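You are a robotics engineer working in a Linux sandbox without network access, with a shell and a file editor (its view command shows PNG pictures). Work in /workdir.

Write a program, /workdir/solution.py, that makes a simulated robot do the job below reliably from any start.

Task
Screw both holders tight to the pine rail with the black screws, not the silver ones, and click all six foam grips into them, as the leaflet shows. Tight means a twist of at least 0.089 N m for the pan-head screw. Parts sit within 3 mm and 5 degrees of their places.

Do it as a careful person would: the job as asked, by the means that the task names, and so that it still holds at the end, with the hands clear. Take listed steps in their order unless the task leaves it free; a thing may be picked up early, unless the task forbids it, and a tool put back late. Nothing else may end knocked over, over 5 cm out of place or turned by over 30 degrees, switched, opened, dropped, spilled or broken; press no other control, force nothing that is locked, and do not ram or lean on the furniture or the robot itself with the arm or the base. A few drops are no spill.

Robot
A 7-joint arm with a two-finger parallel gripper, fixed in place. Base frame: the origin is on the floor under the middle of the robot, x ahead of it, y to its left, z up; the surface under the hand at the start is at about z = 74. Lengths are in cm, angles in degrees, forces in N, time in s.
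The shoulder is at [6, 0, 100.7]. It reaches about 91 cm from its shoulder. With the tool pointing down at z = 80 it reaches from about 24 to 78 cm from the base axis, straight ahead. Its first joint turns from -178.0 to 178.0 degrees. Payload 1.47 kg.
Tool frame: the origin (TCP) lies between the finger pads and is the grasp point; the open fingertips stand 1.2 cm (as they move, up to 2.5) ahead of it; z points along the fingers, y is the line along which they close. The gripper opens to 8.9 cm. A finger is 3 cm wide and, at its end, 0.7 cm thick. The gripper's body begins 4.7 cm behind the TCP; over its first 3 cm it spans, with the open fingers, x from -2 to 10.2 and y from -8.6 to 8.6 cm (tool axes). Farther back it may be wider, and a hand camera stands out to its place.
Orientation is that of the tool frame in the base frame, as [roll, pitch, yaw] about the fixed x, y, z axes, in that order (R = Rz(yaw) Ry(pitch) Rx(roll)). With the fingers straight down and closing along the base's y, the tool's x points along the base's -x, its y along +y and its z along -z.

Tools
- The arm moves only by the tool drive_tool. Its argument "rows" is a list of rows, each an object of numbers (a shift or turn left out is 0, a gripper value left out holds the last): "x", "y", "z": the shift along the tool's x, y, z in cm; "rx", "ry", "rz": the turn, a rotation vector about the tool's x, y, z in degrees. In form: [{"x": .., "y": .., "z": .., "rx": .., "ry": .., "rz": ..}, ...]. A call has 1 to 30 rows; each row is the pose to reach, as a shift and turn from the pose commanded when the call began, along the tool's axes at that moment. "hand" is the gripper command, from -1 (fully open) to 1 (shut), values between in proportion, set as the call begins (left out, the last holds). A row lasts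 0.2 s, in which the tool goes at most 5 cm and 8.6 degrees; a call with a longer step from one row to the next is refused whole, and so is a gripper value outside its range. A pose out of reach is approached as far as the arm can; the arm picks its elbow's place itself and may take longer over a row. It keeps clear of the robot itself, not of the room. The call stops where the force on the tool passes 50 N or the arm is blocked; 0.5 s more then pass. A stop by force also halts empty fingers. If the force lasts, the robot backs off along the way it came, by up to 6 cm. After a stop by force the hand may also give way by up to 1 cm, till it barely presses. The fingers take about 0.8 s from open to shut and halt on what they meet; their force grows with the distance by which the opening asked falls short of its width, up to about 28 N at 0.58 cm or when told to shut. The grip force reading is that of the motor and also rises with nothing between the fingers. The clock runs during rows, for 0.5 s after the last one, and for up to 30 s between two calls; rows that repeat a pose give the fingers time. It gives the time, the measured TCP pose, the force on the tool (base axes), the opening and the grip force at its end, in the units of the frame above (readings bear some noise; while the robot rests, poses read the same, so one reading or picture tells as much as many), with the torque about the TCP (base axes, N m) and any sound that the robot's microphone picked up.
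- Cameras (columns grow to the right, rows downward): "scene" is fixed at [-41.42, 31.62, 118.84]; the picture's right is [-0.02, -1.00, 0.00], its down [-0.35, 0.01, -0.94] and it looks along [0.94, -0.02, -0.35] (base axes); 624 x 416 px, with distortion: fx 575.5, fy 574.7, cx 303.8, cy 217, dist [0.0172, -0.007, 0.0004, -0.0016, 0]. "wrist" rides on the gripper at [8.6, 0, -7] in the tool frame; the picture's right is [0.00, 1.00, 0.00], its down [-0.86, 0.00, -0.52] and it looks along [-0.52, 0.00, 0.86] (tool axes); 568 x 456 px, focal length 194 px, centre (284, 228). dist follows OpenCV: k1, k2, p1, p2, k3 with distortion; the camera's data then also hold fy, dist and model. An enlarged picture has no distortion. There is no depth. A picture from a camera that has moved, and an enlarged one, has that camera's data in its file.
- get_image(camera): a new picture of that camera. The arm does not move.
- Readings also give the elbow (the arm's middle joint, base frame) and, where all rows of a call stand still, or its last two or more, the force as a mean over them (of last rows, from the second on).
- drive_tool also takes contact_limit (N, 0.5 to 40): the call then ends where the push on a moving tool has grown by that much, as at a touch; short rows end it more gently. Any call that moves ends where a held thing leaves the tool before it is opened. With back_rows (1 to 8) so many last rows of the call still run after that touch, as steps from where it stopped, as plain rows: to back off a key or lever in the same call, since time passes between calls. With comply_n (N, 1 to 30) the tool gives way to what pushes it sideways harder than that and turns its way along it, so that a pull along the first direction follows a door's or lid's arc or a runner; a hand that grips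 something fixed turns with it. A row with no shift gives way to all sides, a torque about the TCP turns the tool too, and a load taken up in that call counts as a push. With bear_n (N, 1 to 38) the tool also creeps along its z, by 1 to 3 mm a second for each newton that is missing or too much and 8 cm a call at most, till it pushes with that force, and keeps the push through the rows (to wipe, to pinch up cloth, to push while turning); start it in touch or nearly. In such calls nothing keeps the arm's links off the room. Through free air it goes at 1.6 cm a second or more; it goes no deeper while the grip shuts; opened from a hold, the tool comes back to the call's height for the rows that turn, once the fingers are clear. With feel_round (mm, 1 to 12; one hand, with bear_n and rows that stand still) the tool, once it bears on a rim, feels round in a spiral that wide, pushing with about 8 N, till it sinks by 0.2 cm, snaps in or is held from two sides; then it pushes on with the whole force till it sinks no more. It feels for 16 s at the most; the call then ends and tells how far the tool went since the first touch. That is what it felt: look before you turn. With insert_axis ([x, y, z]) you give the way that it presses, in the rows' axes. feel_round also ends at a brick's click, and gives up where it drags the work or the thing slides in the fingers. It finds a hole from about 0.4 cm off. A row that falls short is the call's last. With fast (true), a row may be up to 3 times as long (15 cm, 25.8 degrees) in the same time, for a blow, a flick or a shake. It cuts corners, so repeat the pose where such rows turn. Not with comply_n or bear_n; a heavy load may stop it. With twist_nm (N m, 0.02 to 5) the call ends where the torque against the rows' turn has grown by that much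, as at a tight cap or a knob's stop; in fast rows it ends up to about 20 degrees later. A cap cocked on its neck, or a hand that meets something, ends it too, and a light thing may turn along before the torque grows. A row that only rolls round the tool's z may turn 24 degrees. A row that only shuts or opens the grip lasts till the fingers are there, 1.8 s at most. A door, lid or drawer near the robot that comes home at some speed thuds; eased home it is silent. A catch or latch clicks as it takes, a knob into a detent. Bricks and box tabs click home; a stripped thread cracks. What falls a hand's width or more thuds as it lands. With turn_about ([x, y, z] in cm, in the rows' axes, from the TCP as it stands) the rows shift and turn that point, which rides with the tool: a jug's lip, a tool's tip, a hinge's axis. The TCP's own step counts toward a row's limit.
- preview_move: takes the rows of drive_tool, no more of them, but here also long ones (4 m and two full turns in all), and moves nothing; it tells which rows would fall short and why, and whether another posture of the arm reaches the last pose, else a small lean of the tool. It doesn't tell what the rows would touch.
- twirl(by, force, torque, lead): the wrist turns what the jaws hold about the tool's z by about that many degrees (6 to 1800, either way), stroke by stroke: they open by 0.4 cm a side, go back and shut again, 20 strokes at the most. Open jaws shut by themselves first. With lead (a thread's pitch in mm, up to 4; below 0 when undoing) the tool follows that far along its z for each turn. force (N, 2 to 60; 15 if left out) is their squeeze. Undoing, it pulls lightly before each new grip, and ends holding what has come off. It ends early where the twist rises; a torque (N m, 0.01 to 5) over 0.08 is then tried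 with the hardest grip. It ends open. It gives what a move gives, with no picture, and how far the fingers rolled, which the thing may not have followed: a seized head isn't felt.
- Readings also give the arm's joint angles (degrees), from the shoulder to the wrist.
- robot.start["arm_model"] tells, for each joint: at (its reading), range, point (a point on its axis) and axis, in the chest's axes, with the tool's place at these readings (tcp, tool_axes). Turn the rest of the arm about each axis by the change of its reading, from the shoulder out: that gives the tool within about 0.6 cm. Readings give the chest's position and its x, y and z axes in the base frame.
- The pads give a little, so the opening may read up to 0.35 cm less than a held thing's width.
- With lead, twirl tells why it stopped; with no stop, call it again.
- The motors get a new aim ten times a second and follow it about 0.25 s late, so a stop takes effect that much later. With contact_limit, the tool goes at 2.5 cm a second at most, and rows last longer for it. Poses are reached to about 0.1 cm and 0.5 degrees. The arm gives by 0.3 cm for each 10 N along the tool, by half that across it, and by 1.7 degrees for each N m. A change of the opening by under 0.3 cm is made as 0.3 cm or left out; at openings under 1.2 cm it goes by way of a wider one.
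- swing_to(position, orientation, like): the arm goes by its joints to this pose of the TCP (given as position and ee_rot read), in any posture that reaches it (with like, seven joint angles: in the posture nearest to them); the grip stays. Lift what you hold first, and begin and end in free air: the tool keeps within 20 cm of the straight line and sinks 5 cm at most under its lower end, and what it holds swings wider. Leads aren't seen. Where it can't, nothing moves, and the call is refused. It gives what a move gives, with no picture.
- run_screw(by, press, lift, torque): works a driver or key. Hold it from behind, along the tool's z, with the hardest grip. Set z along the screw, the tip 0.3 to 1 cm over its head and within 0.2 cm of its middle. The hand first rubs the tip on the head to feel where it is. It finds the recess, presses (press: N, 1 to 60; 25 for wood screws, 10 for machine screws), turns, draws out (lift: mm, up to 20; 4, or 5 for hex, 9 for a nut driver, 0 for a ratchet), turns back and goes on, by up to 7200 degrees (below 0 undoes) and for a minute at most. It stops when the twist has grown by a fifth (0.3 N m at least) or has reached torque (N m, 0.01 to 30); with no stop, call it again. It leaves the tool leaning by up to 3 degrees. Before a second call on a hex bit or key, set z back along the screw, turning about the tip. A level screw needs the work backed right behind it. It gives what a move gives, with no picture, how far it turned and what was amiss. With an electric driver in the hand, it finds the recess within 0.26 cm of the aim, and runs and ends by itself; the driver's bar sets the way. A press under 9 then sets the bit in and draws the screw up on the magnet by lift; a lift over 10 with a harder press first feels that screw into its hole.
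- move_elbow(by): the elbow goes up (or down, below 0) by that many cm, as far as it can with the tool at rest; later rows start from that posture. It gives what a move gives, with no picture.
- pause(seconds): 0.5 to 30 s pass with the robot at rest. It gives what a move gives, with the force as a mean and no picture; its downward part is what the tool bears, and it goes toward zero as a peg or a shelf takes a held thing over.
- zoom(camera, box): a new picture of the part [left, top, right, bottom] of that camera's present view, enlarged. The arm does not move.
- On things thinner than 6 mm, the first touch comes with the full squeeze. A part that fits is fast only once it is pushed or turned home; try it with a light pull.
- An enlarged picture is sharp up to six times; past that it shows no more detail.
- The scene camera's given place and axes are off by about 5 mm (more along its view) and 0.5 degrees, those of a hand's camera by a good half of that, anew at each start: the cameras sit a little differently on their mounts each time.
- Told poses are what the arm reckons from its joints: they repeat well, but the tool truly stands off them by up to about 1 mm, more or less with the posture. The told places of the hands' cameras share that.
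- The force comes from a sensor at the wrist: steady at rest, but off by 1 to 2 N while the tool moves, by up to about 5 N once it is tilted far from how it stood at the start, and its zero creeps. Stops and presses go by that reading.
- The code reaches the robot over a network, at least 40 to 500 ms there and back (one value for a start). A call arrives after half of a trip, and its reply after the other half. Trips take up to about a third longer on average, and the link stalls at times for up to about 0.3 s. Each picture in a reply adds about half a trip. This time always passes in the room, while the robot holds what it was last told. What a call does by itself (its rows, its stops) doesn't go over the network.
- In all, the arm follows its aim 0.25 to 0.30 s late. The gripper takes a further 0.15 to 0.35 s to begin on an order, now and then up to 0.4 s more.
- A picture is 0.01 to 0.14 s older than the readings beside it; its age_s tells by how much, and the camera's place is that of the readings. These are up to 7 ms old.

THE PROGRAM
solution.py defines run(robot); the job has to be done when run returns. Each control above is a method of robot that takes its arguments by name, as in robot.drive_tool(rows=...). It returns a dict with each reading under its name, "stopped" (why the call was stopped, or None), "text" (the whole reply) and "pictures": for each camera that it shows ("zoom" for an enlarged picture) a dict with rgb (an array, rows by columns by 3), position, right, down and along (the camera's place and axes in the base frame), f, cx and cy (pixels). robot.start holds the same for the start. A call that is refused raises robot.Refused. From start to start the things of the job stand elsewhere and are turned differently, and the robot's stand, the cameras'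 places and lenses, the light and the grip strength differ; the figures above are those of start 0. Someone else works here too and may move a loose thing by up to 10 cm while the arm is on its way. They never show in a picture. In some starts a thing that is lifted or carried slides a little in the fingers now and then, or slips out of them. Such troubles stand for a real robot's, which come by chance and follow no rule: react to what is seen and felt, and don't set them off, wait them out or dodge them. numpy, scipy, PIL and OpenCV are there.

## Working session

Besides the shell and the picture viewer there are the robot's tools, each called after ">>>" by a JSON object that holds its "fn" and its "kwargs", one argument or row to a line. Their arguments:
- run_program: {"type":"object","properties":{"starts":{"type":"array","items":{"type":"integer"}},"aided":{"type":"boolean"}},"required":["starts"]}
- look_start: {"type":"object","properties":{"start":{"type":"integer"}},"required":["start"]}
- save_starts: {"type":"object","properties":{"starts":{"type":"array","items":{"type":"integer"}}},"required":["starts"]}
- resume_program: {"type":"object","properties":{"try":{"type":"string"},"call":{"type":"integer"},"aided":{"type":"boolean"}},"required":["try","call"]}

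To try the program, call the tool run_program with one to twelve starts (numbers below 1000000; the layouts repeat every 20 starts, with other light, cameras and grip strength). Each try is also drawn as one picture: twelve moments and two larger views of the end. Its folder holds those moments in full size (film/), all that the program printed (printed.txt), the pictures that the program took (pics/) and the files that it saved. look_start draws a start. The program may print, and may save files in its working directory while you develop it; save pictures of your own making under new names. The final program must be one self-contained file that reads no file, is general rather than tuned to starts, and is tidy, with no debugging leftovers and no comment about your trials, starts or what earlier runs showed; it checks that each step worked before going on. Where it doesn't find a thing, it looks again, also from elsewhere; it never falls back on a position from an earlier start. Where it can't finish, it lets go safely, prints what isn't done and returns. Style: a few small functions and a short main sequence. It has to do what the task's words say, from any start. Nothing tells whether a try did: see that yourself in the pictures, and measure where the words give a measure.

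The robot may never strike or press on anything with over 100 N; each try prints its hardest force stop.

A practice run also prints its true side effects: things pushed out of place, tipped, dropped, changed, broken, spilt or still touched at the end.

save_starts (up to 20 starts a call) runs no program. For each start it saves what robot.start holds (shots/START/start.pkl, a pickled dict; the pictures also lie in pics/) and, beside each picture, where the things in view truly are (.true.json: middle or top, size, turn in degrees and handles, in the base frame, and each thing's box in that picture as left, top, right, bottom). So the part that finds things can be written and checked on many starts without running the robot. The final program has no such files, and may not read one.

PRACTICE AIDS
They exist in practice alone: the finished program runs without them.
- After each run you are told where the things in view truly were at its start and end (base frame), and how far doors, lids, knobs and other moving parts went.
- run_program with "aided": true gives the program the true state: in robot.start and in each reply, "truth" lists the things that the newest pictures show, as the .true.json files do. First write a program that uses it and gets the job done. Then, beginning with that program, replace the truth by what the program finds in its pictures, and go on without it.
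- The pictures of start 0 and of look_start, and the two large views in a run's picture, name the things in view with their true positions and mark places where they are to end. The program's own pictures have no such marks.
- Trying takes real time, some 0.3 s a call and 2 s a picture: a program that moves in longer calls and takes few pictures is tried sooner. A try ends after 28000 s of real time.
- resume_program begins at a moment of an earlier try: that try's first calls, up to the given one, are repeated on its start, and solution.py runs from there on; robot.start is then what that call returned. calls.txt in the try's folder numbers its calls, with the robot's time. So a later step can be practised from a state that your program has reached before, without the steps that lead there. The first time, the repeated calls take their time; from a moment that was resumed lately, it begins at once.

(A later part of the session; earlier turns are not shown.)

```bash
cd /workdir; cat src/h_handling.py src/i_job.py
```

```text
# ---------------------------------------------------------------- handling


def nearest(bench, kind, place):
    parts = [part for part in bench.loose if type(part) is kind]
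    if not parts:
        raise Trouble(f'no loose {kind.name} is in sight')
    return min(parts, key=lambda part: gap(part.pose, place))


def lower(arm, goal, force=3.0, beyond=0.0):
    """Come straight down to a pose, gently. Returns how far above it the hand has stopped."""
    for height, step in ((0.5, 0.4), (-beyond, 0.08)):
        if arm.pose[2, 3] > goal[2, 3] + height + 0.1 and arm.move(raised(goal, height), step=step, contact_limit=force):
            break
    return arm.pose[2, 3] - goal[2, 3]


def hovers(arm, space, part, pose):
    """Poses above a grasp from which nothing hides the part."""
    eye = apply(pose @ inverse(arm.camera.tool), arm.camera.eye)
    heights = part.hover + np.array([0, 2, 5, 9])
    return [raised(pose, height) for height in heights if space.in_sight(apply(part.pose, part.middle), eye + height * Z)]


def grip_part(arm, part, width):
    """Shut the fingers on a hard part, or squeeze a soft one a little. Returns the opening."""
    return arm.grip(width - part.squash if part.squash else 0)


def pick(bench, part, grasp, width, opening):
    """Take a part, the tool at `grasp` in the part's frame, after a last look from just above."""
    arm, planned = bench.arm, part.pose
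    arm.grip(opening)
    bench.travel(*hovers(arm, bench.space(opening, part), part, planned @ grasp))
    if not bench.fit(part, [arm.look(apply(planned, part.middle), part.radius)], [planned], part.lying, 0.5, 0.22):
        raise Trouble(f'a {part.name} has been moved')
    arm.move(raised(part.pose @ grasp, part.hover - 0.3), step=1.5)
    above = lower(arm, part.pose @ grasp, 2.5, 0.15 * isinstance(part, Screw))
    DEBUG('lowered', above)
    if above > 0.3:
        raise Trouble(f'the fingers met something beside a {part.name}')
    grip_part(arm, part, width)
    off = origin(inverse(part.pose @ grasp) @ arm.pose) * (1, 0, 1)
    bench.held, bench.grasp, bench.span = part, grasp @ shift(off), width
    check_grip(bench)
    arm.move(raised(arm.pose, 8 if isinstance(part, Driver) else 2), step=0.7)
    check_grip(bench)


def take(bench, part):
    """Take a part in the plainest way that has room and keeps it in sight."""
    arm, spaces = bench.arm, {}

    def cost(way):
        return way[0] + abs(wrap(facing(way[1]) - yaw_of(origin(way[1]) - arm.chain.points[0]))) / 150

    for spare, (_, pose, width, opening) in itertools.product((0, -0.2), sorted(part.grasps(bench.floor(part)), key=cost)):
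        space = spaces[opening] = spaces.get(opening) or bench.space(opening, part)
        if space.allows(pose, spare, 8) and hovers(arm, space, part, pose):
            DEBUG('take', part.name, _, spare, width, opening, axis(inverse(bench.rail) @ pose, Z))
            return pick(bench, part, inverse(part.pose) @ pose, width, opening)
    raise Trouble(f'there is no room to take a {part.name}')


def check_grip(bench):
    if abs(bench.arm.width - bench.span) > 0.5 + bench.held.squash or bench.arm.squeeze < 1.5:
        raise Trouble(f'the {bench.held.name} is not in the fingers as it should be')


def look_in_hand(bench):
    """See how the held part sits in the fingers now."""
    arm, part = bench.arm, bench.held
    check_grip(bench)
    part.pose = arm.pose @ inverse(bench.grasp)
    if not bench.fit(part, [arm.look(apply(part.pose, part.middle), part.radius)], [part.pose], part.gripped, 0.6):
        raise Trouble(f'the {part.name} has shifted in the fingers')
    bench.grasp = inverse(part.pose) @ arm.pose


def carry(bench, places, offset):
    """Bring the held part to an offset (in the rail's axes) from the first of the places that has room; return that."""
    space = bench.space(bench.span + 0.6, load=False)
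    places = [place for place in places if space.allows(place @ bench.grasp, -0.1, 3)]
    goals = [shift(axis(bench.rail, offset)) @ place @ bench.grasp for place in places]
    goal = bench.travel(*goals)
    return next(place for place, other in zip(places, goals) if other is goal)


def handy(bench, places):
    """The places, sorted by how little the wrist has to turn to bring the held part there."""
    def spin(place):
        joints = bench.arm.chain.posture(place @ bench.grasp)
        return 999 if joints is None else abs(joints - bench.arm.joints).max()
    return sorted(places, key=spin)


def release(bench, play=1.0):
    arm, part = bench.arm, bench.held
    part.pose = arm.pose @ inverse(bench.grasp)
    arm.grip(bench.span + play)
    bench.held = None
    arm.move(raised(arm.pose, part.hover + 1), step=1)


def lay_out(bench, near):
    """Lay the held part on a free spot before the rail, if possible so that its fitting grasp has room."""
    part, space = bench.held, bench.space(bench.span + 1)
    points = sorted(itertools.product(range(-28, 25, 4), (-14, -18, -11, -22), (0,)),
                    key=lambda point: norm(apply(bench.rail, point) - origin(near)) + 3 * abs(point[1] + 14))
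    spots = [bench.rail @ level(point, yaw) @ part.rests[0] for point in points for yaw in (180, 0, 200, -20, 220, -40, 165, 15)]
    if hasattr(part, 'fitting'):
        empty = bench.space(part.fitting[2], load=False)
        roomy = (spot for spot in spots if empty.allows(raised(spot @ part.fitting[0], 1.2), 1))
        spots = itertools.chain(roomy, spots, (spot @ turn(90 * X) for spot in spots))
    places = (spot @ quarter for spot in spots for quarter in SQUARE)
    place = next((place for place in places if space.allows(raised(place @ bench.grasp, 1.5), 1)), None)
    if place is None:
        raise Trouble(f'there is no room to lay a {part.name} down')
    bench.travel(raised(place @ bench.grasp, 1.5))
    lower(bench.arm, place @ bench.grasp, 2.0, 0.1)
    release(bench)


def take_for_fitting(bench, kind, place):
    """Take a screw or a foam grip from behind; lay it out anew till the hand has room for that."""
    part = nearest(bench, kind, place)
    grasp, width, opening = part.fitting
    for _ in range(5):
        known = bench.inspect(part)
        x, y, _ = apply(inverse(bench.rail), origin(part.pose))
        space = bench.space(opening, part)
        for quarter in SQUARE if known and abs(x) < 30 and y < -8 else ():
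            if space.allows(raised(part.pose @ quarter @ grasp, 0.5), 0.3):
                return pick(bench, part, quarter @ grasp, width, opening)
        take(bench, part)
        lay_out(bench, place)
    raise Trouble(f'a {part.name} does not stay as it is laid')


# ---------------------------------------------------------------- the job

TIGHT = 0.089  # N m


def look_over(bench):
    """Find the rail and the loose things; where one is missing, look again from elsewhere."""
    if not bench.arm.mount.any():
        bench.find_rail()
    for aside in (0, 4, -4):
        bench.survey(aside)
        if len(bench.loose + bench.fitted) == Driver.count + Holder.count + Foam.count + Screw.count:
            return


def clear_jig(bench):
    """Fetch the screws that lie too close to the rail to be reached once the holders are on."""
    for part in bench.loose:
        if isinstance(part, Screw) and (abs(origin(inverse(bench.rail) @ part.pose)) < (31, 9, 9)).all():
            bench.inspect(part)
            take(bench, part)
            lay_out(bench, part.pose)


def count_as_fitted(bench, part):
    bench.loose.remove(part)
    bench.fitted.append(part)


def on_holder(bench, number, x, height):
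    """An upright pose on the left (0) or right (1) holder, `x` to the right of its middle."""
    pose = bench.fitted[number].pose
    return pose @ SQUARE[int(axis(pose, X) @ axis(bench.rail, X) < 0)] @ shift((x, 0, height))


def sight_holder(bench, number, place):
    """The rail has play in its jig: see where a holder is now, and return where a place on it has gone."""
    holder = bench.fitted[number]
    before = holder.pose
    if not bench.fit(holder, [bench.arm.look(origin(place), 7)], [before], holder.seated, 0.5):
        raise Trouble('a holder is not where it was seated')
    return holder.pose @ inverse(before) @ place


def feel_home(bench, place, hover, slack, stride):
    """Lower the held part into its place; while it rests on the rim, try again on a spiral round it."""
    arm = bench.arm
    for count in range(16):
        aim = shift(stride * np.sqrt(count) * heading(137.5 * count)) @ place @ bench.grasp
        arm.move(raised(aim, hover), step=0.5, rest=1)
        check_grip(bench)
        above = lower(arm, aim, 2.5, 0.2)
        DEBUG('home', count, origin(inverse(place) @ arm.pose @ inverse(bench.grasp))[:2], above)
        if above < slack:
            return check_grip(bench)
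        arm.move(raised(aim, hover), step=0.5)
    raise Trouble(f'the {bench.held.name} does not sink into its place')


def set_in_recess(bench, recess):
    """Put the held holder into a recess, aiming by the pilot hole on the camera's side."""
    arm = bench.arm
    place = carry(bench, handy(bench, [recess @ half for half in SQUARE[:2]]), (0, -3.6, 1.3))
    look_in_hand(bench)
    hole = max((place @ shift(x * X) for x in HOLE_AT), key=lambda hole: origin(hole) @ axis(arm.pose, X))
    off, match = slide_outline(arm.look(origin(hole), 2.5), PILOT_HOLE, hole, 0.6, 1)
    DEBUG('slide', bench, PILOT_HOLE, hole, off, match)
    place = shift(off * (match > 0.6)) @ place
    arm.move(raised(place @ bench.grasp, 1.3), step=1)
    feel_home(bench, place, 0.8, 0.12, 0.03)
    release(bench)
    return place


def seat_holder(bench, number):
    recess = bench.rail @ shift((HOLDER_AT[number], 0, SEAT))
    holder = nearest(bench, Holder, recess)
    upright = bench.inspect(holder)
    for _ in range(5):
        take(bench, holder)
        if not upright:
            lay_out(bench, recess)
            upright = bench.inspect(holder)
            continue
        place = set_in_recess(bench, recess)
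        if not bench.fit(holder, bench.two_views(holder), [place], holder.set_down, 1):
            break
        corners = apply(inverse(place) @ holder.pose, HOLDER[0]) - HOLDER[0]
        DEBUG('seated', corners[::2, 2], origin(inverse(recess) @ holder.pose))
        if abs(corners).max() < 0.45 and np.ptp(corners[:, 2]) < 0.2 and corners[:, 2].mean() < 0.16:
            holder.pose, holder.shape = level([*holder.pose[:2, 3], recess[2, 3]], holder.yaw()), SUNK_HOLDER
            return count_as_fitted(bench, holder)
    raise Trouble('a holder does not lie flat in its recess')


def facing_holder(bench, point, x, twists):
    """Upright poses at the end `x` of a holder, the fingers pointing at it or, by a twist, away from the robot."""
    away = yaw_of(axis(bench.rail, Y)) - yaw_of(axis(bench.grasp, Z))
    return [level(point, away + np.sign(x) * (90 - twist)) for twist in twists]


def start_screw(bench, number, x):
    """Stand a screw in its hole."""
    head = on_holder(bench, number, x, SCREW_TIP)
    take_for_fitting(bench, Screw, head)
    screw = bench.held
    place = carry(bench, facing_holder(bench, origin(head), x, (0, 12, 24, 36, 48)), (0, -7.5, 1.3))
    look_in_hand(bench)
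    place = sight_holder(bench, number, place)
    bench.arm.move(raised(place @ bench.grasp, 1.3), step=1)
    feel_home(bench, place, 0.9, 0.3, 0.06)
    release(bench)
    count_as_fitted(bench, screw)


def find_tip(bench):
    """See where the tip of the held screwdriver is, and take that as a tilt in the fingers."""
    arm, driver = bench.arm, bench.held
    driver.pose = arm.pose @ inverse(bench.grasp)
    off, match = slide_outline(arm.look(origin(driver.pose), 3), BIT, driver.pose, 1.3, -1)
    DEBUG('slide', bench, BIT, driver.pose, off, match)
    if match < 0.4:
        raise Trouble('the tip of the screwdriver is not in sight')
    lever = origin(driver.pose) - origin(arm.pose)
    tilt = turn(np.degrees(np.cross(lever, off) / (lever @ lever)))
    bench.grasp = inverse(shift(origin(driver.pose) + off) @ tilt @ shift(-origin(driver.pose)) @ driver.pose) @ arm.pose


def bring_driver(bench, number, x):
    """Bring the screwdriver over a standing screw, sighting its tip against the holder; return its pose in the head."""
    arm = bench.arm
    if not bench.held:
        driver = nearest(bench, Driver, bench.stand)
        bench.inspect(driver)
        bench.stand = level([*driver.pose[:2, 3], bench.stand[2, 3]], driver.yaw())
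        take(bench, driver)
    places = facing_holder(bench, origin(on_holder(bench, number, x, SCREW_TIP)), x, (70, 80, 60, 90, 50))
    sighting = (-4 * np.sign(x), -4.5, 5)
    place = carry(bench, places, sighting)
    look_in_hand(bench)
    arm.move(shift(axis(bench.rail, sighting)) @ place @ bench.grasp, rest=1)
    find_tip(bench)
    arm.move(shift(axis(bench.rail, (0, -4.5, 3))) @ place @ bench.grasp, raised(place @ bench.grasp, 1.4), step=1.5, rest=1)
    place = sight_holder(bench, number, place)
    off, match = slide_outline(arm.look(origin(place), 2), SCREW_HEAD, place, 0.3, 0)
    DEBUG('slide', bench, SCREW_HEAD, place, off, match)
    return shift(off * (match > 0.25)) @ place


def press(arm, free, sound, force, depth):
    """Press down harder and harder, giving way sideways, till a sound is heard or the force or the depth is reached."""
    lowest = arm.pose[2, 3] - depth
    for _ in range(16):
        push = arm.force - free
        DEBUG('pressing', _, arm.pose[2, 3] - lowest - depth, push, arm.torque)
        if sound in arm.heard or push[2] > force or arm.pose[2, 3] < lowest:
            break
        arm.move(shift([*(0.015 * push[:2]), -0.3]) @ arm.pose, step=0.11, rest=8)


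def ease(bench, height, force, torque):
    """Slide the screwdriver's tip up or down to a height, giving way to whatever adds to the wrist's force and torque."""
    arm = bench.arm
    for count in range(40):
        tip, push = arm.pose @ inverse(bench.grasp), arm.force - force
        twist = (arm.torque - torque - np.cross(origin(tip) - origin(arm.pose), push) / 100)[2]
        way = height - tip[2, 3]
        drag = -np.sign(way) * push[2]
        DEBUG('ease', way, push, twist)
        if abs(way) < 0.2:
            return
        free = drag < -2 or drag < 1.5 and abs(twist) < 0.1
        step = np.clip(way, -0.5, 0.3) if free else 0.12 * np.sign(way * (3 - drag))
        back = np.clip(6 * twist, -2, 2) + (-1) ** count * (drag > 1.5)
        arm.move(shift([*np.clip(0.05 * push[:2], -0.15, 0.15), step]) @ tip @ turn(back * Z) @ bench.grasp, rest=3)
        check_grip(bench)
    raise Trouble('the bit sticks')


def drive_screw(bench, number, x):
    """Drive a screw till the clutch clicks, with its head down on the holder."""
    arm = bench.arm
    for _ in range(3):
        place = bring_driver(bench, number, x)
        aim = place @ bench.grasp
        for _ in range(4):
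            arm.move(raised(aim, 1), rest=3)
            force, torque, arm.heard = arm.force, arm.torque, ''
            above = lower(arm, aim, 2, 0.4)
            DEBUG('touch', above, origin(inverse(place) @ arm.pose @ inverse(bench.grasp)))
            if gap(arm.pose @ inverse(bench.grasp), raised(place, above)) < 0.13:
                break
        press(arm, force, 'click', 20, 2 + above)
        DEBUG('press', arm.pose[2, 3] - aim[2, 3], arm.force - force, arm.torque[2] - torque[2])
        tight = 'click' in arm.heard and arm.pose[2, 3] < aim[2, 3] - 0.85 and arm.torque[2] - torque[2] > TIGHT
        ease(bench, place[2, 3], force, torque)
        arm.move(raised(arm.pose, 2), step=1)
        if tight:
            return
        DEBUG('!! not tight')
    raise Trouble('a screw is not tight')


def stands(bench):
    """Where the screwdriver may go back: where it stood or, if its block has been moved, at a hole seen near there."""
    yield bench.stand
    top, views = raised(bench.stand, BLOCK_TOP), []
    for side in (6, -6):
        bench.travel(*(bench.stand @ bench.grasp @ shift((0, side * part, -back)) for part in (1, 0.3) for back in (19, 23, 15)))
        views.append(bench.arm.look(origin(top), 15))
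    for socket, _ in search(views, (top, 12, 12), Socket, [])[:4]:
        yield raised(socket.pose, -BLOCK_TOP)


def put_driver_back(bench):
    arm = bench.arm
    for stand in stands(bench) if bench.held else ():
        carry(bench, [stand], 9 * Z)
        off, match = slide_outline(arm.look(apply(stand, BLOCK_TOP * Z), 2.5), SOCKET, stand, 1, 1)
        DEBUG('socket', off, match)
        if match > 0.45:
            bench.stand, force, torque = shift(off) @ stand, arm.force, arm.torque
            feel_home(bench, raised(bench.stand, 5.2), 1.8, 0.55, 0.25)
            ease(bench, bench.stand[2, 3] + 0.5, force, torque)
            lower(arm, bench.stand @ bench.grasp, 4, 0.2)
            return release(bench, 2)
    if bench.held:
        raise Trouble('the block of the screwdriver is not in sight')


def drop_foam(bench, number, x):
    """Set a foam grip's foot into its pocket, well in the middle, and let it slide down."""
    entry = on_holder(bench, number, x, HOLDER_TOP + 0.8)
    take_for_fitting(bench, Foam, entry)
    foam = bench.held
    entry = sight_holder(bench, number, carry(bench, handy(bench, [entry @ half for half in SQUARE[:2]]), 2.5 * Z))
    feel_home(bench, entry, 1.8, 0.6, 0.1)
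    bench.arm.centre(entry @ bench.grasp)
    DEBUG('entry', origin(inverse(entry) @ bench.arm.pose @ inverse(bench.grasp)), bench.arm.width, bench.arm.squeeze)
    bench.arm.grip(bench.span - foam.squash / 2)
    DEBUG('eased', bench.arm.width, bench.arm.squeeze)
    release(bench)
    foam.pose = on_holder(bench, number, x, SLOT_FLOOR + 2.1)
    count_as_fitted(bench, foam)


def click_foam(bench, number, x):
    """Press a foam grip home with the shut fingers."""
    arm, top = bench.arm, on_holder(bench, number, x, SLOT_FLOOR + 4.2)
    arm.grip(0)
    over = bench.travel(*(top @ hand_at(4 * Z, yaw, 0, 2.5 * Z) for yaw in (90, -90)))
    arm.move(raised(over, -3), step=1, rest=3)
    free, arm.heard = arm.force, ''
    above = lower(arm, raised(over, -4), 4)
    DEBUG('top', above)
    press(arm, free, 'snap', 36, 1 + above)
    arm.move(over, step=1, rest=1)
    DEBUG('foam', bench, raised(top, -2.1))
    if 'snap' not in arm.heard.split('pop')[-1]:
        raise Trouble('a foam grip has not clicked')


def empty_hand(bench):
    """Feel whether the fingers still hold something, and if so put it down."""
    arm, part = bench.arm, bench.held
    if part and grip_part(arm, part, bench.span) > 0.15 and arm.squeeze > 1.5:
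        put_driver_back(bench) if isinstance(part, Driver) else lay_out(bench, arm.pose)
    bench.held = None


def withdraw(bench):
    empty_hand(bench)
    if bench.rail is not None:
        bench.travel(bench.rail @ HOME)


def attempt(bench, step, *details):
    """Do a step; after trouble, empty the hand, see where everything lies now and try again."""
    for tries in range(12):
        try:
            if tries and step not in (look_over, withdraw):
                empty_hand(bench)
                look_over(bench)
            step(bench, *details)
            return True
        except (Trouble, bench.arm.robot.Refused) as trouble:
            print(f'Trouble: {trouble}.')
    return False


def run(robot):
    bench = Bench(Arm(robot))
    holes, slots = (list(itertools.product((0, 1), places)) for places in (HOLE_AT, SLOT_AT))
    steps = [(look_over,), (clear_jig,), (seat_holder, 0), (seat_holder, 1)]
    steps += [(step, *hole) for step in (start_screw, drive_screw) for hole in holes] + [(put_driver_back,)]
    steps += [(step, *slot) for slot in slots for step in (drop_foam, click_foam)]
    while steps and attempt(bench, *steps[0]):
        DEBUG('stage', bench, steps[0][0].__name__, *steps[0][1:])
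        steps.pop(0)
    attempt(bench, withdraw)
    for step, *details in steps:
        print('Not done:', step.__name__.replace('_', ' '), *details)
```

```bash
cd /workdir; cat src/a_geometry.py src/b_shapes.py src/c_arm.py src/e_space.py src/g_bench.py
```

```text
import contextlib
import itertools
from collections import namedtuple

import cv2
import numpy as np
from scipy.optimize import least_squares
from scipy.spatial.transform import Rotation

# ---------------------------------------------------------------- geometry
# Lengths are in cm, angles in degrees; a pose is a 4 x 4 matrix.

X, Y, Z = np.eye(3)
inverse, norm = np.linalg.inv, np.linalg.norm


def heading(yaw):
    return np.array([np.cos(np.radians(yaw)), np.sin(np.radians(yaw)), 0.0])


def yaw_of(vector):
    return np.degrees(np.arctan2(vector[1], vector[0]))


def wrap(angle, period=360):
    return (angle + period / 2) % period - period / 2


def shift(vector):
    pose = np.eye(4)
    pose[:3, 3] = vector
    return pose


def turn(vector):
    pose = np.eye(4)
    pose[:3, :3] = cv2.Rodrigues(np.radians(np.array(vector, float)))[0]
    return pose


def turn_of(pose):
    return Rotation.from_matrix(pose[:3, :3]).as_rotvec(degrees=True)


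def origin(pose):
    return pose[:3, 3]


def axis(pose, vector):
    return pose[:3, :3] @ vector


def apply(pose, points):
    return np.asarray(points) @ pose[:3, :3].T + pose[:3, 3]


def level(point, yaw):
    return shift(point) @ turn(yaw * Z)


def raised(pose, height):
    return shift(height * Z) @ pose


def hand_at(point, yaw, lean=0.0, spot=(0, 0, 0)):
    """Tool pose with its `spot` at `point`, the camera side toward `yaw`, the fingers leaning that way."""
    return level(point, yaw) @ turn(180 * X) @ turn(lean * Y) @ shift(-np.array(spot))


def facing(tool):
    return yaw_of(np.cross(Z, axis(tool, Y)))


def gap(one, other):
    return norm(origin(one) - origin(other))


def between(start, goal, step):
    """Poses on the straight way to the goal, at most `step` cm and 8 degrees apart."""
    way, spin = origin(goal) - origin(start), turn_of(inverse(start) @ goal)
    count = int(max(norm(way) / step, norm(spin) / 8)) + 1
    return [shift(way * k / count) @ start @ turn(spin * k / count) for k in range(1, count + 1)]


def box(xs, ys, zs):
    return np.array(list(itertools.product(xs, ys, zs)), float)


def prism(outline, ys):
    return np.array([(x, y, z) for x, z in outline for y in ys], float)


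def lathe(*rings):
    return np.array([radius * heading(a) + z * Z for radius, z in rings for a in range(0, 360, 20)])


# ---------------------------------------------------------------- shapes, as lists of convex pieces

# The rail's frame: x along it to the right, y away from the robot, z up from the bench top.
BENCH_HEIGHT, RAIL_TOP, SEAT = 74.0, 3.8, 3.5
HOLDER_AT, HOLE_AT, SLOT_AT = (-11.5, 11.5), (-9.3, 9.3), (-5.2, 0.0, 5.2)
HOLES = [np.array([holder + hole, 0, SEAT]) for holder in HOLDER_AT for hole in HOLE_AT]
JIG = [box((-26.2, 26.2), (-6.5, 6.5), (0, .6))] + [box((s * 19, s * 26.2), (-6.5, 6.5), (0, 1.7)) for s in (-1, 1)]
RAIL = [box((-24, 24), (-4.45, 4.45), (0, RAIL_TOP))]
# What stands round the jig: the bench top, the carton, the screw block, the wall and the next workplace.
BENCH_TOP = box((-58, 52), (-27, 38), (-10, -.3))
STATION = [box((-42.2, -31.7), (-22, -14), (0, 1.6)), box((26.8, 40.2), (-16.9, -13.1), (0, 2.2)),
           box((52.8, 70), (-90, 90), (-10, 90)), box((-99, -59), (-24, 3), (0, 5))]
# Where things may stand before the bench has been looked over.
UNSEEN = [box((-58, 52), (-27, 38), (0, 6.5)), box((-58, 52), (12, 38), (0, 27)), box((27.5, 52), (-27, 38), (0, 23))]
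# Where the hand goes to look at the rail's holes: point, yaw, lean, and the holes' numbers.
SIGHTINGS = [((0, -8, 24), 90, 15, (0, 1, 2, 3)), ((-14, 0, 13), 180, 0, (0,)), ((4.5, 0, 11), 180, 0, (1, 2)),
             ((-3, 0, 14), 180, -20, (1, 2)), ((6, -2, 12), 165, 35, (1, 2)), ((-6, -2, 12), 15, 35, (1, 2)),
             ((-4.5, 0, 11), 0, 0, (1, 2)), ((3, 0, 14), 0, -20, (1, 2)), ((13, 0, 13), 0, 0, (3,))]
HOME, NEXT_LEAFLET = hand_at((0, -12, 26), 90, 15), shift((-51, 20, 0))
# A leaflet's origin is the middle of its lower edge; its sheet leans back along y.
SHEET, SHEET_LEAN = [box((-21, 21), (0, 29.7), (-5, 0))], turn(62 * X)
# A holder's origin is under its middle.
HOLDER_TOP, TAB, SLOT_FLOOR = 6.0, 0.4, 1.7
HOLDER = [box((-10.4, 10.4), (-1.7, 1.7), (0, TAB)), box((-7.45, 7.45), (-1.7, 1.7), (0, SLOT_FLOOR))] + [
    box((side * a, side * b), (-1.7, 1.7), (0, HOLDER_TOP))
    for side in (-1, 1) for a, b in ((1.15, 4.05), (6.35, 7.45))]
SUNK_HOLDER = [np.maximum(piece, (-99, -99, RAIL_TOP - SEAT)) for piece in HOLDER]
# A foam grip's origin is its middle; z points to the notch, y runs along the notch.
FOAM = [prism([(side * x, z) for side in (-1, 1) for x, z in ((1.15, -2.1), (1.3, -1.95), (1.3, 2.1))], (-1.4, 1.4))]
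# A screw's origin is the middle of its head; z points away from the tip.
SCREW_TIP = 1.78
SCREW = [lathe((.45, -.19), (.45, .1), (.36, .2)), lathe((.235, -.19), (.235, -1.66), (.16, -SCREW_TIP))]
PILOT_HOLE, SCREW_HEAD = [lathe((.278, 0))], [lathe((.29, .2)), lathe((.365, .2))]
# The driver's origin is the tip of its bit; z points up the handle.
HANDLE = [np.array([16.6 * Z + corner * ((1.55, 1.55, 4.9) + 0.5 * way / norm(way))
                    for corner in box(*[(-1, 1)] * 3) for way in box(*[(0, 1)] * 3)[1:]])]
BIT = [lathe((.05, .06), (.25, .7), (.29, 1.1), (.29, 1.5))]
DRIVER = HANDLE + BIT + [lathe((.33, 1.5), (.33, 8.6)), lathe((.8, 8.6), (3.2, 9.7), (3.2, 10.7))]
# Its block, in the frame of the driver as it stands in the block's socket.
DRIVER_REST, BLOCK_TOP = 0.6, 6.4
TOOL_BLOCK, SOCKET = [box((-5.25, 5.25), (-3.5, 3.5), (-DRIVER_REST, BLOCK_TOP))], [lathe((.56, BLOCK_TOP))]


def fingertip(width):
    """How far the fingertips stand ahead of the TCP at an opening."""
    return np.interp(width, (0, 2.8, 4, 6, 7.5, 8.87), (2.5, 2.52, 2.44, 2.12, 1.72, 1.2))


def hand_shape(width):
    inner, tip = width / 2, fingertip(width)
    pieces = [prism(((-2.2, -4.7), (2.2, -4.7), (3.7, -15), (-3.7, -15)), (-5.1, 5.1))]
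    for side in (-1, 1):
        plate = ((-1.5, tip - 3.8), (1.5, tip - 3.8), (1.5, tip - .2), (1.3, tip), (-1.3, tip), (-1.5, tip - .2))
        knuckle = box((-.7, .7), (inner * .77 + 5.3,), (tip - 6.2, tip - 7.2))
        pieces += [piece * (1, side, 1) for piece in (
            prism(plate, (inner, inner + .7)),
            box((-.75, .75), (inner + .7, inner + 1.4), (tip - 3.8, tip - .8)),
            box((-1.3, 1.3), (inner + .2, inner + 1.7), (tip - 3.8, tip - 7)),
            np.vstack([knuckle, box((-.8, .8), (inner + 1.5,), (tip - 3.9, tip - 7.2))]))]
    return pieces


# The camera and the socket on the other side of the hand, which the camera does not see.
HAND_BACK = [prism(((7.6, -8), (9.6, -6.5), (10.9, -8.7), (3.7, -15)), (-1.6, 1.6)),
             box((-5.6, -3), (-1.7, 1.7), (-12, -8.2))]


def cloud(shape):
    """Points on the edges and diagonals of a shape's pieces."""
    pairs = np.array([pair for piece in shape for pair in itertools.combinations(piece[::len(piece) // 14 + 1], 2)])
    return np.vstack(shape + [pairs[:, 0] * part + pairs[:, 1] * (1 - part) for part in (.25, .5, .75)])


# ---------------------------------------------------------------- the arm


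class Trouble(Exception):
    """A step did not work."""


class Chain:
    """The arm's kinematics."""

    def __init__(self, start):
        model, chest = start['arm_model'], np.array(start['chest position'])
        self.zero, self.limits = np.array(model['at']), np.array(model['range']).T
        self.points, self.axes = chest + model['point'], np.array([a / norm(a) for a in model['axis']])
        self.tool = shift(chest + model['tcp']) @ turn(turn_of(np.array(model['tool_axes']).T))

    def forward(self, joints):
        """The tool's pose, and a point and the direction of each joint's axis."""
        pose, points, axes = np.eye(4), [], []
        for point, direction, angle in zip(self.points, self.axes, joints - self.zero):
            points.append(apply(pose, point))
            axes.append(axis(pose, direction))
            pose = pose @ shift(point) @ turn(direction * angle) @ shift(-point)
        return pose @ self.tool, np.array(points), np.array(axes)

    def solve(self, goal, joints, margin=0):
        """Joint angles near the given ones that reach the goal and keep a margin from their limits, or None."""
        for _ in range(30):
            joints = np.clip(joints, self.limits[0] + margin, self.limits[1] - margin)
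            pose, points, axes = self.forward(joints)
            miss = np.r_[origin(goal) - origin(pose), 25 * np.radians(turn_of(goal @ inverse(pose)))]
            if norm(miss) < 0.05:
                return joints
            slopes = np.vstack([np.cross(axes, origin(pose) - points).T, 25 * axes.T])
            step = np.degrees(slopes.T @ np.linalg.solve(slopes @ slopes.T + np.eye(6), miss))
            joints = joints + step * min(1, 25 / np.abs(step).max())
        return None

    def posture(self, goal):
        """An elbow-up posture that reaches the goal, or None."""
        bearing = yaw_of(apply(goal, -24.7 * Z) - self.points[0])
        joints = self.solve(goal, [bearing, 10, 0, 90, 0, 70, wrap(bearing - facing(goal))], 6)
        return joints if joints is not None and abs(joints[2]) < 45 and joints[5] > 0 else None


class Arm:
    """The robot's controls, in terms of poses in the base frame."""

    def __init__(self, robot):
        self.robot, self.chain, self.mount, self.heard = robot, Chain(robot.start), np.zeros(6), ''
        self.note(robot.start)
        self.camera = View(robot.start['pictures']['wrist'], self.mount, self.pose, self.width)

    def note(self, reply):
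        self.pose = shift(reply['position'])
        self.pose[:3, :3] = Rotation.from_euler('xyz', reply['ee_rot'], degrees=True).as_matrix()
        self.width, self.squeeze, self.joints = reply['gripper_width'], reply['finger_force'], np.array(reply['joint angles'])
        self.force, self.torque = np.array(reply.get('mean force', reply['force'])), np.array(reply['wrist_torque'])
        self.heard += ''.join(line for line in reply['text'].splitlines() if line.startswith('heard'))
        return reply['stopped']

    def follow(self, poses, **options):
        """One call through these poses. Returns why it was stopped, or None."""
        moves = [inverse(self.pose) @ pose for pose in poses]
        rows = [dict(zip(('x', 'y', 'z', 'rx', 'ry', 'rz'), np.r_[origin(m), turn_of(m)].tolist())) for m in moves]
        return self.note(self.robot.drive_tool(rows=rows, **options))

    def move(self, *goals, step=4.0, rest=0, **options):
        """Go straight from goal to goal, `step` cm a row. Returns why it was stopped, or None."""
        poses = [pose for leg in zip((self.pose, *goals), goals) for pose in between(*leg, step)] + [goals[-1]] * rest
        for first in range(0, len(poses), 30):
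            stopped = self.follow(poses[first:first + 30], **options)
            if stopped or gap(self.pose, poses[first:first + 30][-1]) > 1.5:
                return stopped or 'the arm fell short'
        return None

    def centre(self, goal):
        """Close the last gap to the upright line through a pose."""
        for _ in range(5):
            aim = raised(goal, self.pose[2, 3] - goal[2, 3])
            if gap(self.pose, aim) > 0.05:
                self.move(aim, rest=1)

    def swing(self, goal, joints):
        """Go by the joints to a posture, if the arm finds a way."""
        angles = Rotation.from_matrix(goal[:3, :3]).as_euler('xyz', degrees=True).tolist()
        with contextlib.suppress(self.robot.Refused):
            self.robot.swing_to(position=origin(goal).tolist(), orientation=angles, like=joints.tolist())
            self.note(self.robot.pause(seconds=0.5))

    def grip(self, width):
        self.follow([self.pose] * 5, hand=float(np.clip(1 - 2 * width / 8.87, -1, 1)))
        return self.width

    def look(self, point=None, radius=None):
        """A wrist picture: the whole view, or enlarged to show `radius` cm round a point."""
        if point is None:
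            picture = self.robot.get_image(camera='wrist')['pictures']['wrist']
        else:
            seen = apply(self.camera.tool @ inverse(self.pose), point)
            size = np.array(self.camera.rgb.shape[1::-1])
            half = size / 2 * np.clip(2.3 * radius * self.camera.f / norm(seen - self.camera.eye) / size[1], 1 / 6, 1)
            middle = np.clip(self.camera.pixels(seen), half, size - half)
            corners = np.r_[middle - half, middle + half].round().astype(int).tolist()
            picture = self.robot.zoom(camera='wrist', box=corners)['pictures']['zoom']
        return View(picture, self.mount, self.pose, self.width)


# ---------------------------------------------------------------- free space


class Space:
    """Tells where the hand can be among `things`, at one opening and with a load (points in the tool frame)."""

    def __init__(self, chain, things, width, load=np.zeros((0, 3))):
        pieces = [(piece, pose) for shape, pose in things for piece in shape]
        self.frames = np.array([inverse(pose @ shift((piece.min(0) + piece.max(0)) / 2)) for piece, pose in pieces])
        self.halves = np.array([np.ptp(piece, axis=0) / 2 for piece, _ in pieces])
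        self.chain, self.hand = chain, np.vstack([cloud(hand_shape(width) + HAND_BACK), load])
        self.margins = 0.15 + 0.07 * np.maximum(fingertip(width) - self.hand[:, 2], 0)

    def distances(self, points, boxes=slice(None)):
        frames = self.frames[boxes]
        return (abs(frames[:, :3, :3] @ points.T + frames[:, :3, 3:]) - self.halves[boxes, :, None]).max(1)

    def room(self, pose):
        """What the hand has to spare at a pose."""
        near = self.distances(apply(pose, [-4 * Z]))[:, 0] < norm(self.hand + 4 * Z, axis=1).max() + 3
        return (self.distances(apply(pose, self.hand), near) - self.margins).min(initial=3)

    def in_sight(self, point, eye):
        return self.distances(point + np.geomspace(0.02, 1, 30)[:, None] * (eye - point)).min() > 0.15

    def links_clear(self, joints):
        pose, points, _ = self.chain.forward(joints)
        bends = [points[3], points[5], points[6], apply(pose, -19 * Z)]
        return self.distances(np.vstack([np.linspace(*link, 7) for link in zip(bends, bends[1:])])).min() > 5.5

    def posture(self, pose, spare=0.0, headroom=0.0):
        """Joint angles for a free pose from which the hand can also rise by `headroom`, or None."""
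        joints = self.chain.posture(pose) if self.room(pose) > spare else None
        if joints is None or self.chain.solve(raised(pose, headroom), joints) is None or not self.links_clear(joints):
            return None
        return joints

    def allows(self, pose, spare=0.0, headroom=6.0):
        return self.posture(pose, spare, headroom) is not None

    def route(self, start, first, goal, last):
        """The lowest free way from one posture to another, as poses (up, across and down), or None."""
        count = int(max(gap(start, goal) / 3, abs(last - first).max() / 8)) + 2
        parts = np.linspace(0, 1, count)
        postures = [first + (last - first) * part for part in parts]
        turns = [self.chain.forward(joints)[0] for joints in postures]
        inward = Z - 0.7 * heading(yaw_of(origin(start) + origin(goal)))
        for height, bow in ((0, 0), (7, 0), (11, 0), (15, 0), (19, 0), (11, 7), (15, 8), (19, 10), (11, 20), (22, 22)):
            ends = [np.maximum(origin(pose), (-999, -999, BENCH_HEIGHT + height)) for pose in (start, goal)]
            points = [ends[0] + (ends[1] - ends[0]) * k + bow * inward * (1 - (2 * k - 1) ** 4) for k in parts]
            poses = [shift(point - origin(pose)) @ pose for point, pose in zip(points, turns)]
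            if all(self.room(pose) > 0.8 for pose in poses[1:-1]):
                solved = (self.chain.solve(pose, joints) for pose, joints in zip(poses[::3], postures[::3]))
                if all(joints is not None and self.links_clear(joints) for joints in solved):
                    return [shift(ends[0] - origin(start)) @ start, *poses[1:-1], shift(ends[1] - origin(goal)) @ goal, goal]
        return None


# ---------------------------------------------------------------- the bench

ASKEW = (1, 1, 0.5, 15, 15, 15)


class Bench:
    """What is known of the workplace, and how the arm gets round it and looks at it."""

    def __init__(self, arm):
        self.arm, self.rail = arm, None
        self.leaflet = self.stand = None
        self.held = self.grasp = self.span = None
        self.loose, self.fitted, self.mistakes = [], [], []

    def things(self, without=None):
        things = [(RAIL + STATION, self.rail), (SHEET, self.rail @ NEXT_LEAFLET @ SHEET_LEAN)]
        things += [(UNSEEN, self.rail)] if self.stand is None else [(SHEET, self.leaflet), (TOOL_BLOCK, self.stand)]
        return things + [(part.shape, part.pose) for part in self.loose + self.fitted if part not in (self.held, without)]

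    def space(self, width=None, without=None, load=True):
        things = self.things(without) + [(JIG + [BENCH_TOP], self.rail)]
        points = apply(inverse(self.grasp), cloud(self.held.shape)) if self.held and load else np.zeros((0, 3))
        return Space(self.arm.chain, things, width or self.arm.width, points)

    def plan(self, space, goals):
        """The first of the goals that can be reached, its posture, and the routes there: direct, or else by way of HOME."""
        arm, home = self.arm, self.rail @ HOME
        for stops, goal in itertools.product(([], [home]), goals):
            poses = [arm.pose, *stops, goal]
            postures = [arm.joints] + [space.posture(pose) for pose in poses[1:]]
            if all(joints is not None for joints in postures):
                routes = [space.route(*leg) for leg in zip(poses, postures, poses[1:], postures[1:])]
                if all(routes):
                    return goal, postures[-1], routes
        raise Trouble('the hand finds no free way')

    def travel(self, *goals):
        """Go round all things to the first of the goals that is free, and return it."""
        arm, space = self.arm, self.space()
        goal, joints, routes = self.plan(space, goals)
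        for leg in (leg for route in routes for leg in (route[:1], route[1:-1], route[-1:])):
            if len(leg) > 1 or norm(leg[0] - arm.pose) > 0.1:
                stopped = arm.move(*leg, step=3.5, rest=1)
                if stopped:
                    raise Trouble(stopped)
        if not self.held and abs(arm.joints - joints).max() > 12 and space.room(goal) > 2.5:
            arm.swing(goal, joints)
        DEBUG('travel', arm, goal, joints)
        return goal

    def find_rail(self):
        arm = self.arm
        shoulder, height = arm.chain.points[0] * (1, 1, 0), BENCH_HEIGHT + 38
        arm.move(raised(arm.pose, max(height - arm.pose[2, 3], 0)))
        for yaw in yaw_of(origin(arm.pose) - shoulder) + np.array([-10, -45, 25, -80, 60, -25]):
            pose = hand_at(shoulder + 45 * heading(yaw) + height * Z, yaw, 15)
            arm.swing(pose, arm.chain.posture(pose))
            rail, match = find_jig(arm.look())
            if match > 0.45:
                arm.move(rail @ hand_at((0, -8, 35), 90, 15), rest=1)
                self.rail, match = find_jig(arm.look())
                if match > 0.45 and self.calibrate():
                    return
        raise Trouble('the rail is not in sight')

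    def calibrate(self):
        """Find the camera's true mount and the rail's exact place, from its holes seen from several sides."""
        sights, space = [], self.space()
        for point, yaw, lean, numbers in SIGHTINGS:
            pose = self.rail @ hand_at(point, yaw, lean)
            if space.allows(pose):
                self.travel(pose)
                for hole in (HOLES[number] for number in numbers):
                    view = self.arm.look(apply(self.rail, hole), 2.5)
                    off, match = slide_outline(view, PILOT_HOLE, self.rail @ shift(hole), 1.6, 1)
                    sights += [(hole, view, view.pixels(apply(self.rail, hole) + off))] * int(match > 0.6)
                if len(sights) < 3:
                    return False

        def misses(values):
            rail = self.rail @ level(values[6:9], values[9])
            return np.concatenate([values[:6] * 0.02, values[8:9] * 0.5] + [
                (View(view.picture, values[:6], view.tool, view.width).pixels(apply(rail, hole)) - pixel)
                * norm(apply(rail, hole) - view.eye) / view.f for hole, view, pixel in sights])

        best = least_squares(misses, np.zeros(10), loss='soft_l1', f_scale=0.02)
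        DEBUG('calibrated', len(sights), best.x, abs(best.fun).max())
        if len(sights) < 9 or np.median(abs(best.fun)) > 0.04:
            return False
        self.arm.mount, self.rail = best.x[:6], self.rail @ level(best.x[6:9], best.x[9])
        return True

    def viewpoints(self, point, distance, yaws=()):
        """Tool poses that show a point well clear of the fingers, from as nearly above as may be."""
        bearing = yaw_of(point - self.arm.chain.points[0])
        return [hand_at(point, yaw, lean, (8.6 - 0.19 * far, 0, 0.98 * far - 7))
                for lean in (11, 22, 33, 44, 55) for far in (distance, distance + 6, distance + 14)
                for yaw in (*yaws, bearing, bearing - 35, bearing + 35)]

    def find(self, kind, views, known):
        """The likeliest things of a kind that are still to be fitted: on the bench or, if dropped, on the rail."""
        fixed = [(RAIL + STATION[:2] + JIG[kind is Screw:], self.rail), (SHEET, self.rail @ NEXT_LEAFLET @ SHEET_LEAN)]
        seen = search(views, (self.rail @ shift((-3.5, 5.5, 0)), 54.5, 32.2), kind, known + fixed)
        if self.stand is not None:
            holes = [(SCREW_HEAD, self.rail @ shift(hole)) for hole in HOLES]
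            seen += search(views, (raised(self.rail, RAIL_TOP), 24, 4.45), kind, known + holes)
        seen.sort(key=lambda found: 0.25 * sum(gap(found[0].pose, pose) < 1.5 for pose in self.mistakes) - found[1])
        DEBUG('scores', kind.name, np.array([score for _, score in seen[:kind.count + 2]]))
        return [part for part, _ in seen[:kind.count - sum(type(part) is kind for part in self.fitted)]]

    def survey(self, aside=0):
        """Look over the whole bench and list the loose things on it."""
        views, wide = [], []
        for x, y in [(x, -13) for x in (36, 17, -2, -22, -43)] + [(x, 12) for x in (-43, -22, -2, 17, 36)]:
            point = apply(self.rail, (x + aside, y + aside, 0))
            self.travel(*self.viewpoints(point, 41))
            views.append(self.arm.look(point, 21))
            wide += [self.arm.look(point, 60)] if x > 0 else []
        known, found = [(part.shape, part.pose) for part in self.fitted], {}
        for kind in (Leaflet, Driver, Holder, Foam, Screw):
            found[kind] = self.find(kind, views + wide * (kind is Driver), known)
            known += [(kind.shape + TOOL_BLOCK * (kind is Driver), part.pose) for part in found[kind]]
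        DEBUG('survey', self, found, views + wide)
        if self.stand is None:
            if not (found[Leaflet] and found[Driver]):
                raise Trouble('the leaflet or the screwdriver is not in sight')
            self.leaflet, self.stand = found[Leaflet][0].pose, found[Driver][0].pose
        self.loose = found[Driver] + found[Holder] + found[Foam] + found[Screw]

    def fit(self, part, views, guesses, slack, reach, least=0.4):
        """Bring a part's pose up to date from the views. Returns the share of its outline seen, or 0 if under `least`."""
        others = self.things(part)[2:] + [(RAIL, self.rail)] * int(part.pose[2, 3] < BENCH_HEIGHT + 3)
        if self.held not in (None, part):
            others.append((self.held.shape, self.arm.pose @ inverse(self.grasp)))
        pose, share = max((part.fit(views, guess, slack, reach, others) for guess in guesses), key=lambda fit: fit[1])
        DEBUG('fit', self, part, pose, share, views)
        if share < least:
            return 0
        part.pose = pose
        return share

    def two_views(self, part):
        """Close views of a part from its two sides."""
        point, space, views, yaw = apply(part.pose, part.middle), self.space(), [], facing(self.arm.pose)
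        yaw += wrap(part.yaw() - yaw, 180)
        poses = self.viewpoints(point, 17 + part.radius, (yaw, yaw + 180))
        pairs = ([pose @ shift(side * Y) for side in (-base, base)] for base in (10, 4) for pose in poses)
        for pose in next((pair for pair in pairs if all(space.allows(pose, 1, 2) for pose in pair)), []):
            self.travel(pose)
            views.append(self.arm.look(point, part.radius + 0.5))
        if not views:
            self.mistakes.append(part.pose)
            raise Trouble(f'there is no room to look at a {part.name}')
        return views

    def floor(self, part):
        """The height of the bench, the jig or the rail under a part."""
        point = apply(inverse(self.rail) @ part.pose, part.middle)
        tops = [piece[-1, 2] for piece in JIG + RAIL if (abs(point - piece.mean(0)) < np.ptp(piece, axis=0) / 2)[:2].all()]
        return self.rail[2, 3] + max(tops, default=0)

    def inspect(self, part):
        """Look closely at a loose part. Returns whether it is seen to lie flat in the usual way, and which way round."""
        views, floor, reach = self.two_views(part), self.floor(part), min(0.2 * part.radius, 1.5)
        flat = self.fit(part, views, part.guesses(floor), part.loose, reach)
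        askew = flat < 0.7 and self.fit(part, views, part.guesses(floor, part.tilts), ASKEW, reach, max(flat + 0.15, 0.45))
        if not flat and not askew:
            self.mistakes.append(part.pose)
            raise Trouble(f'a {part.name} is not where it was seen')
        return part.orient(views) and not askew and abs(part.pose[2, 2] - part.rests[0][2, 2]) < 0.1
```

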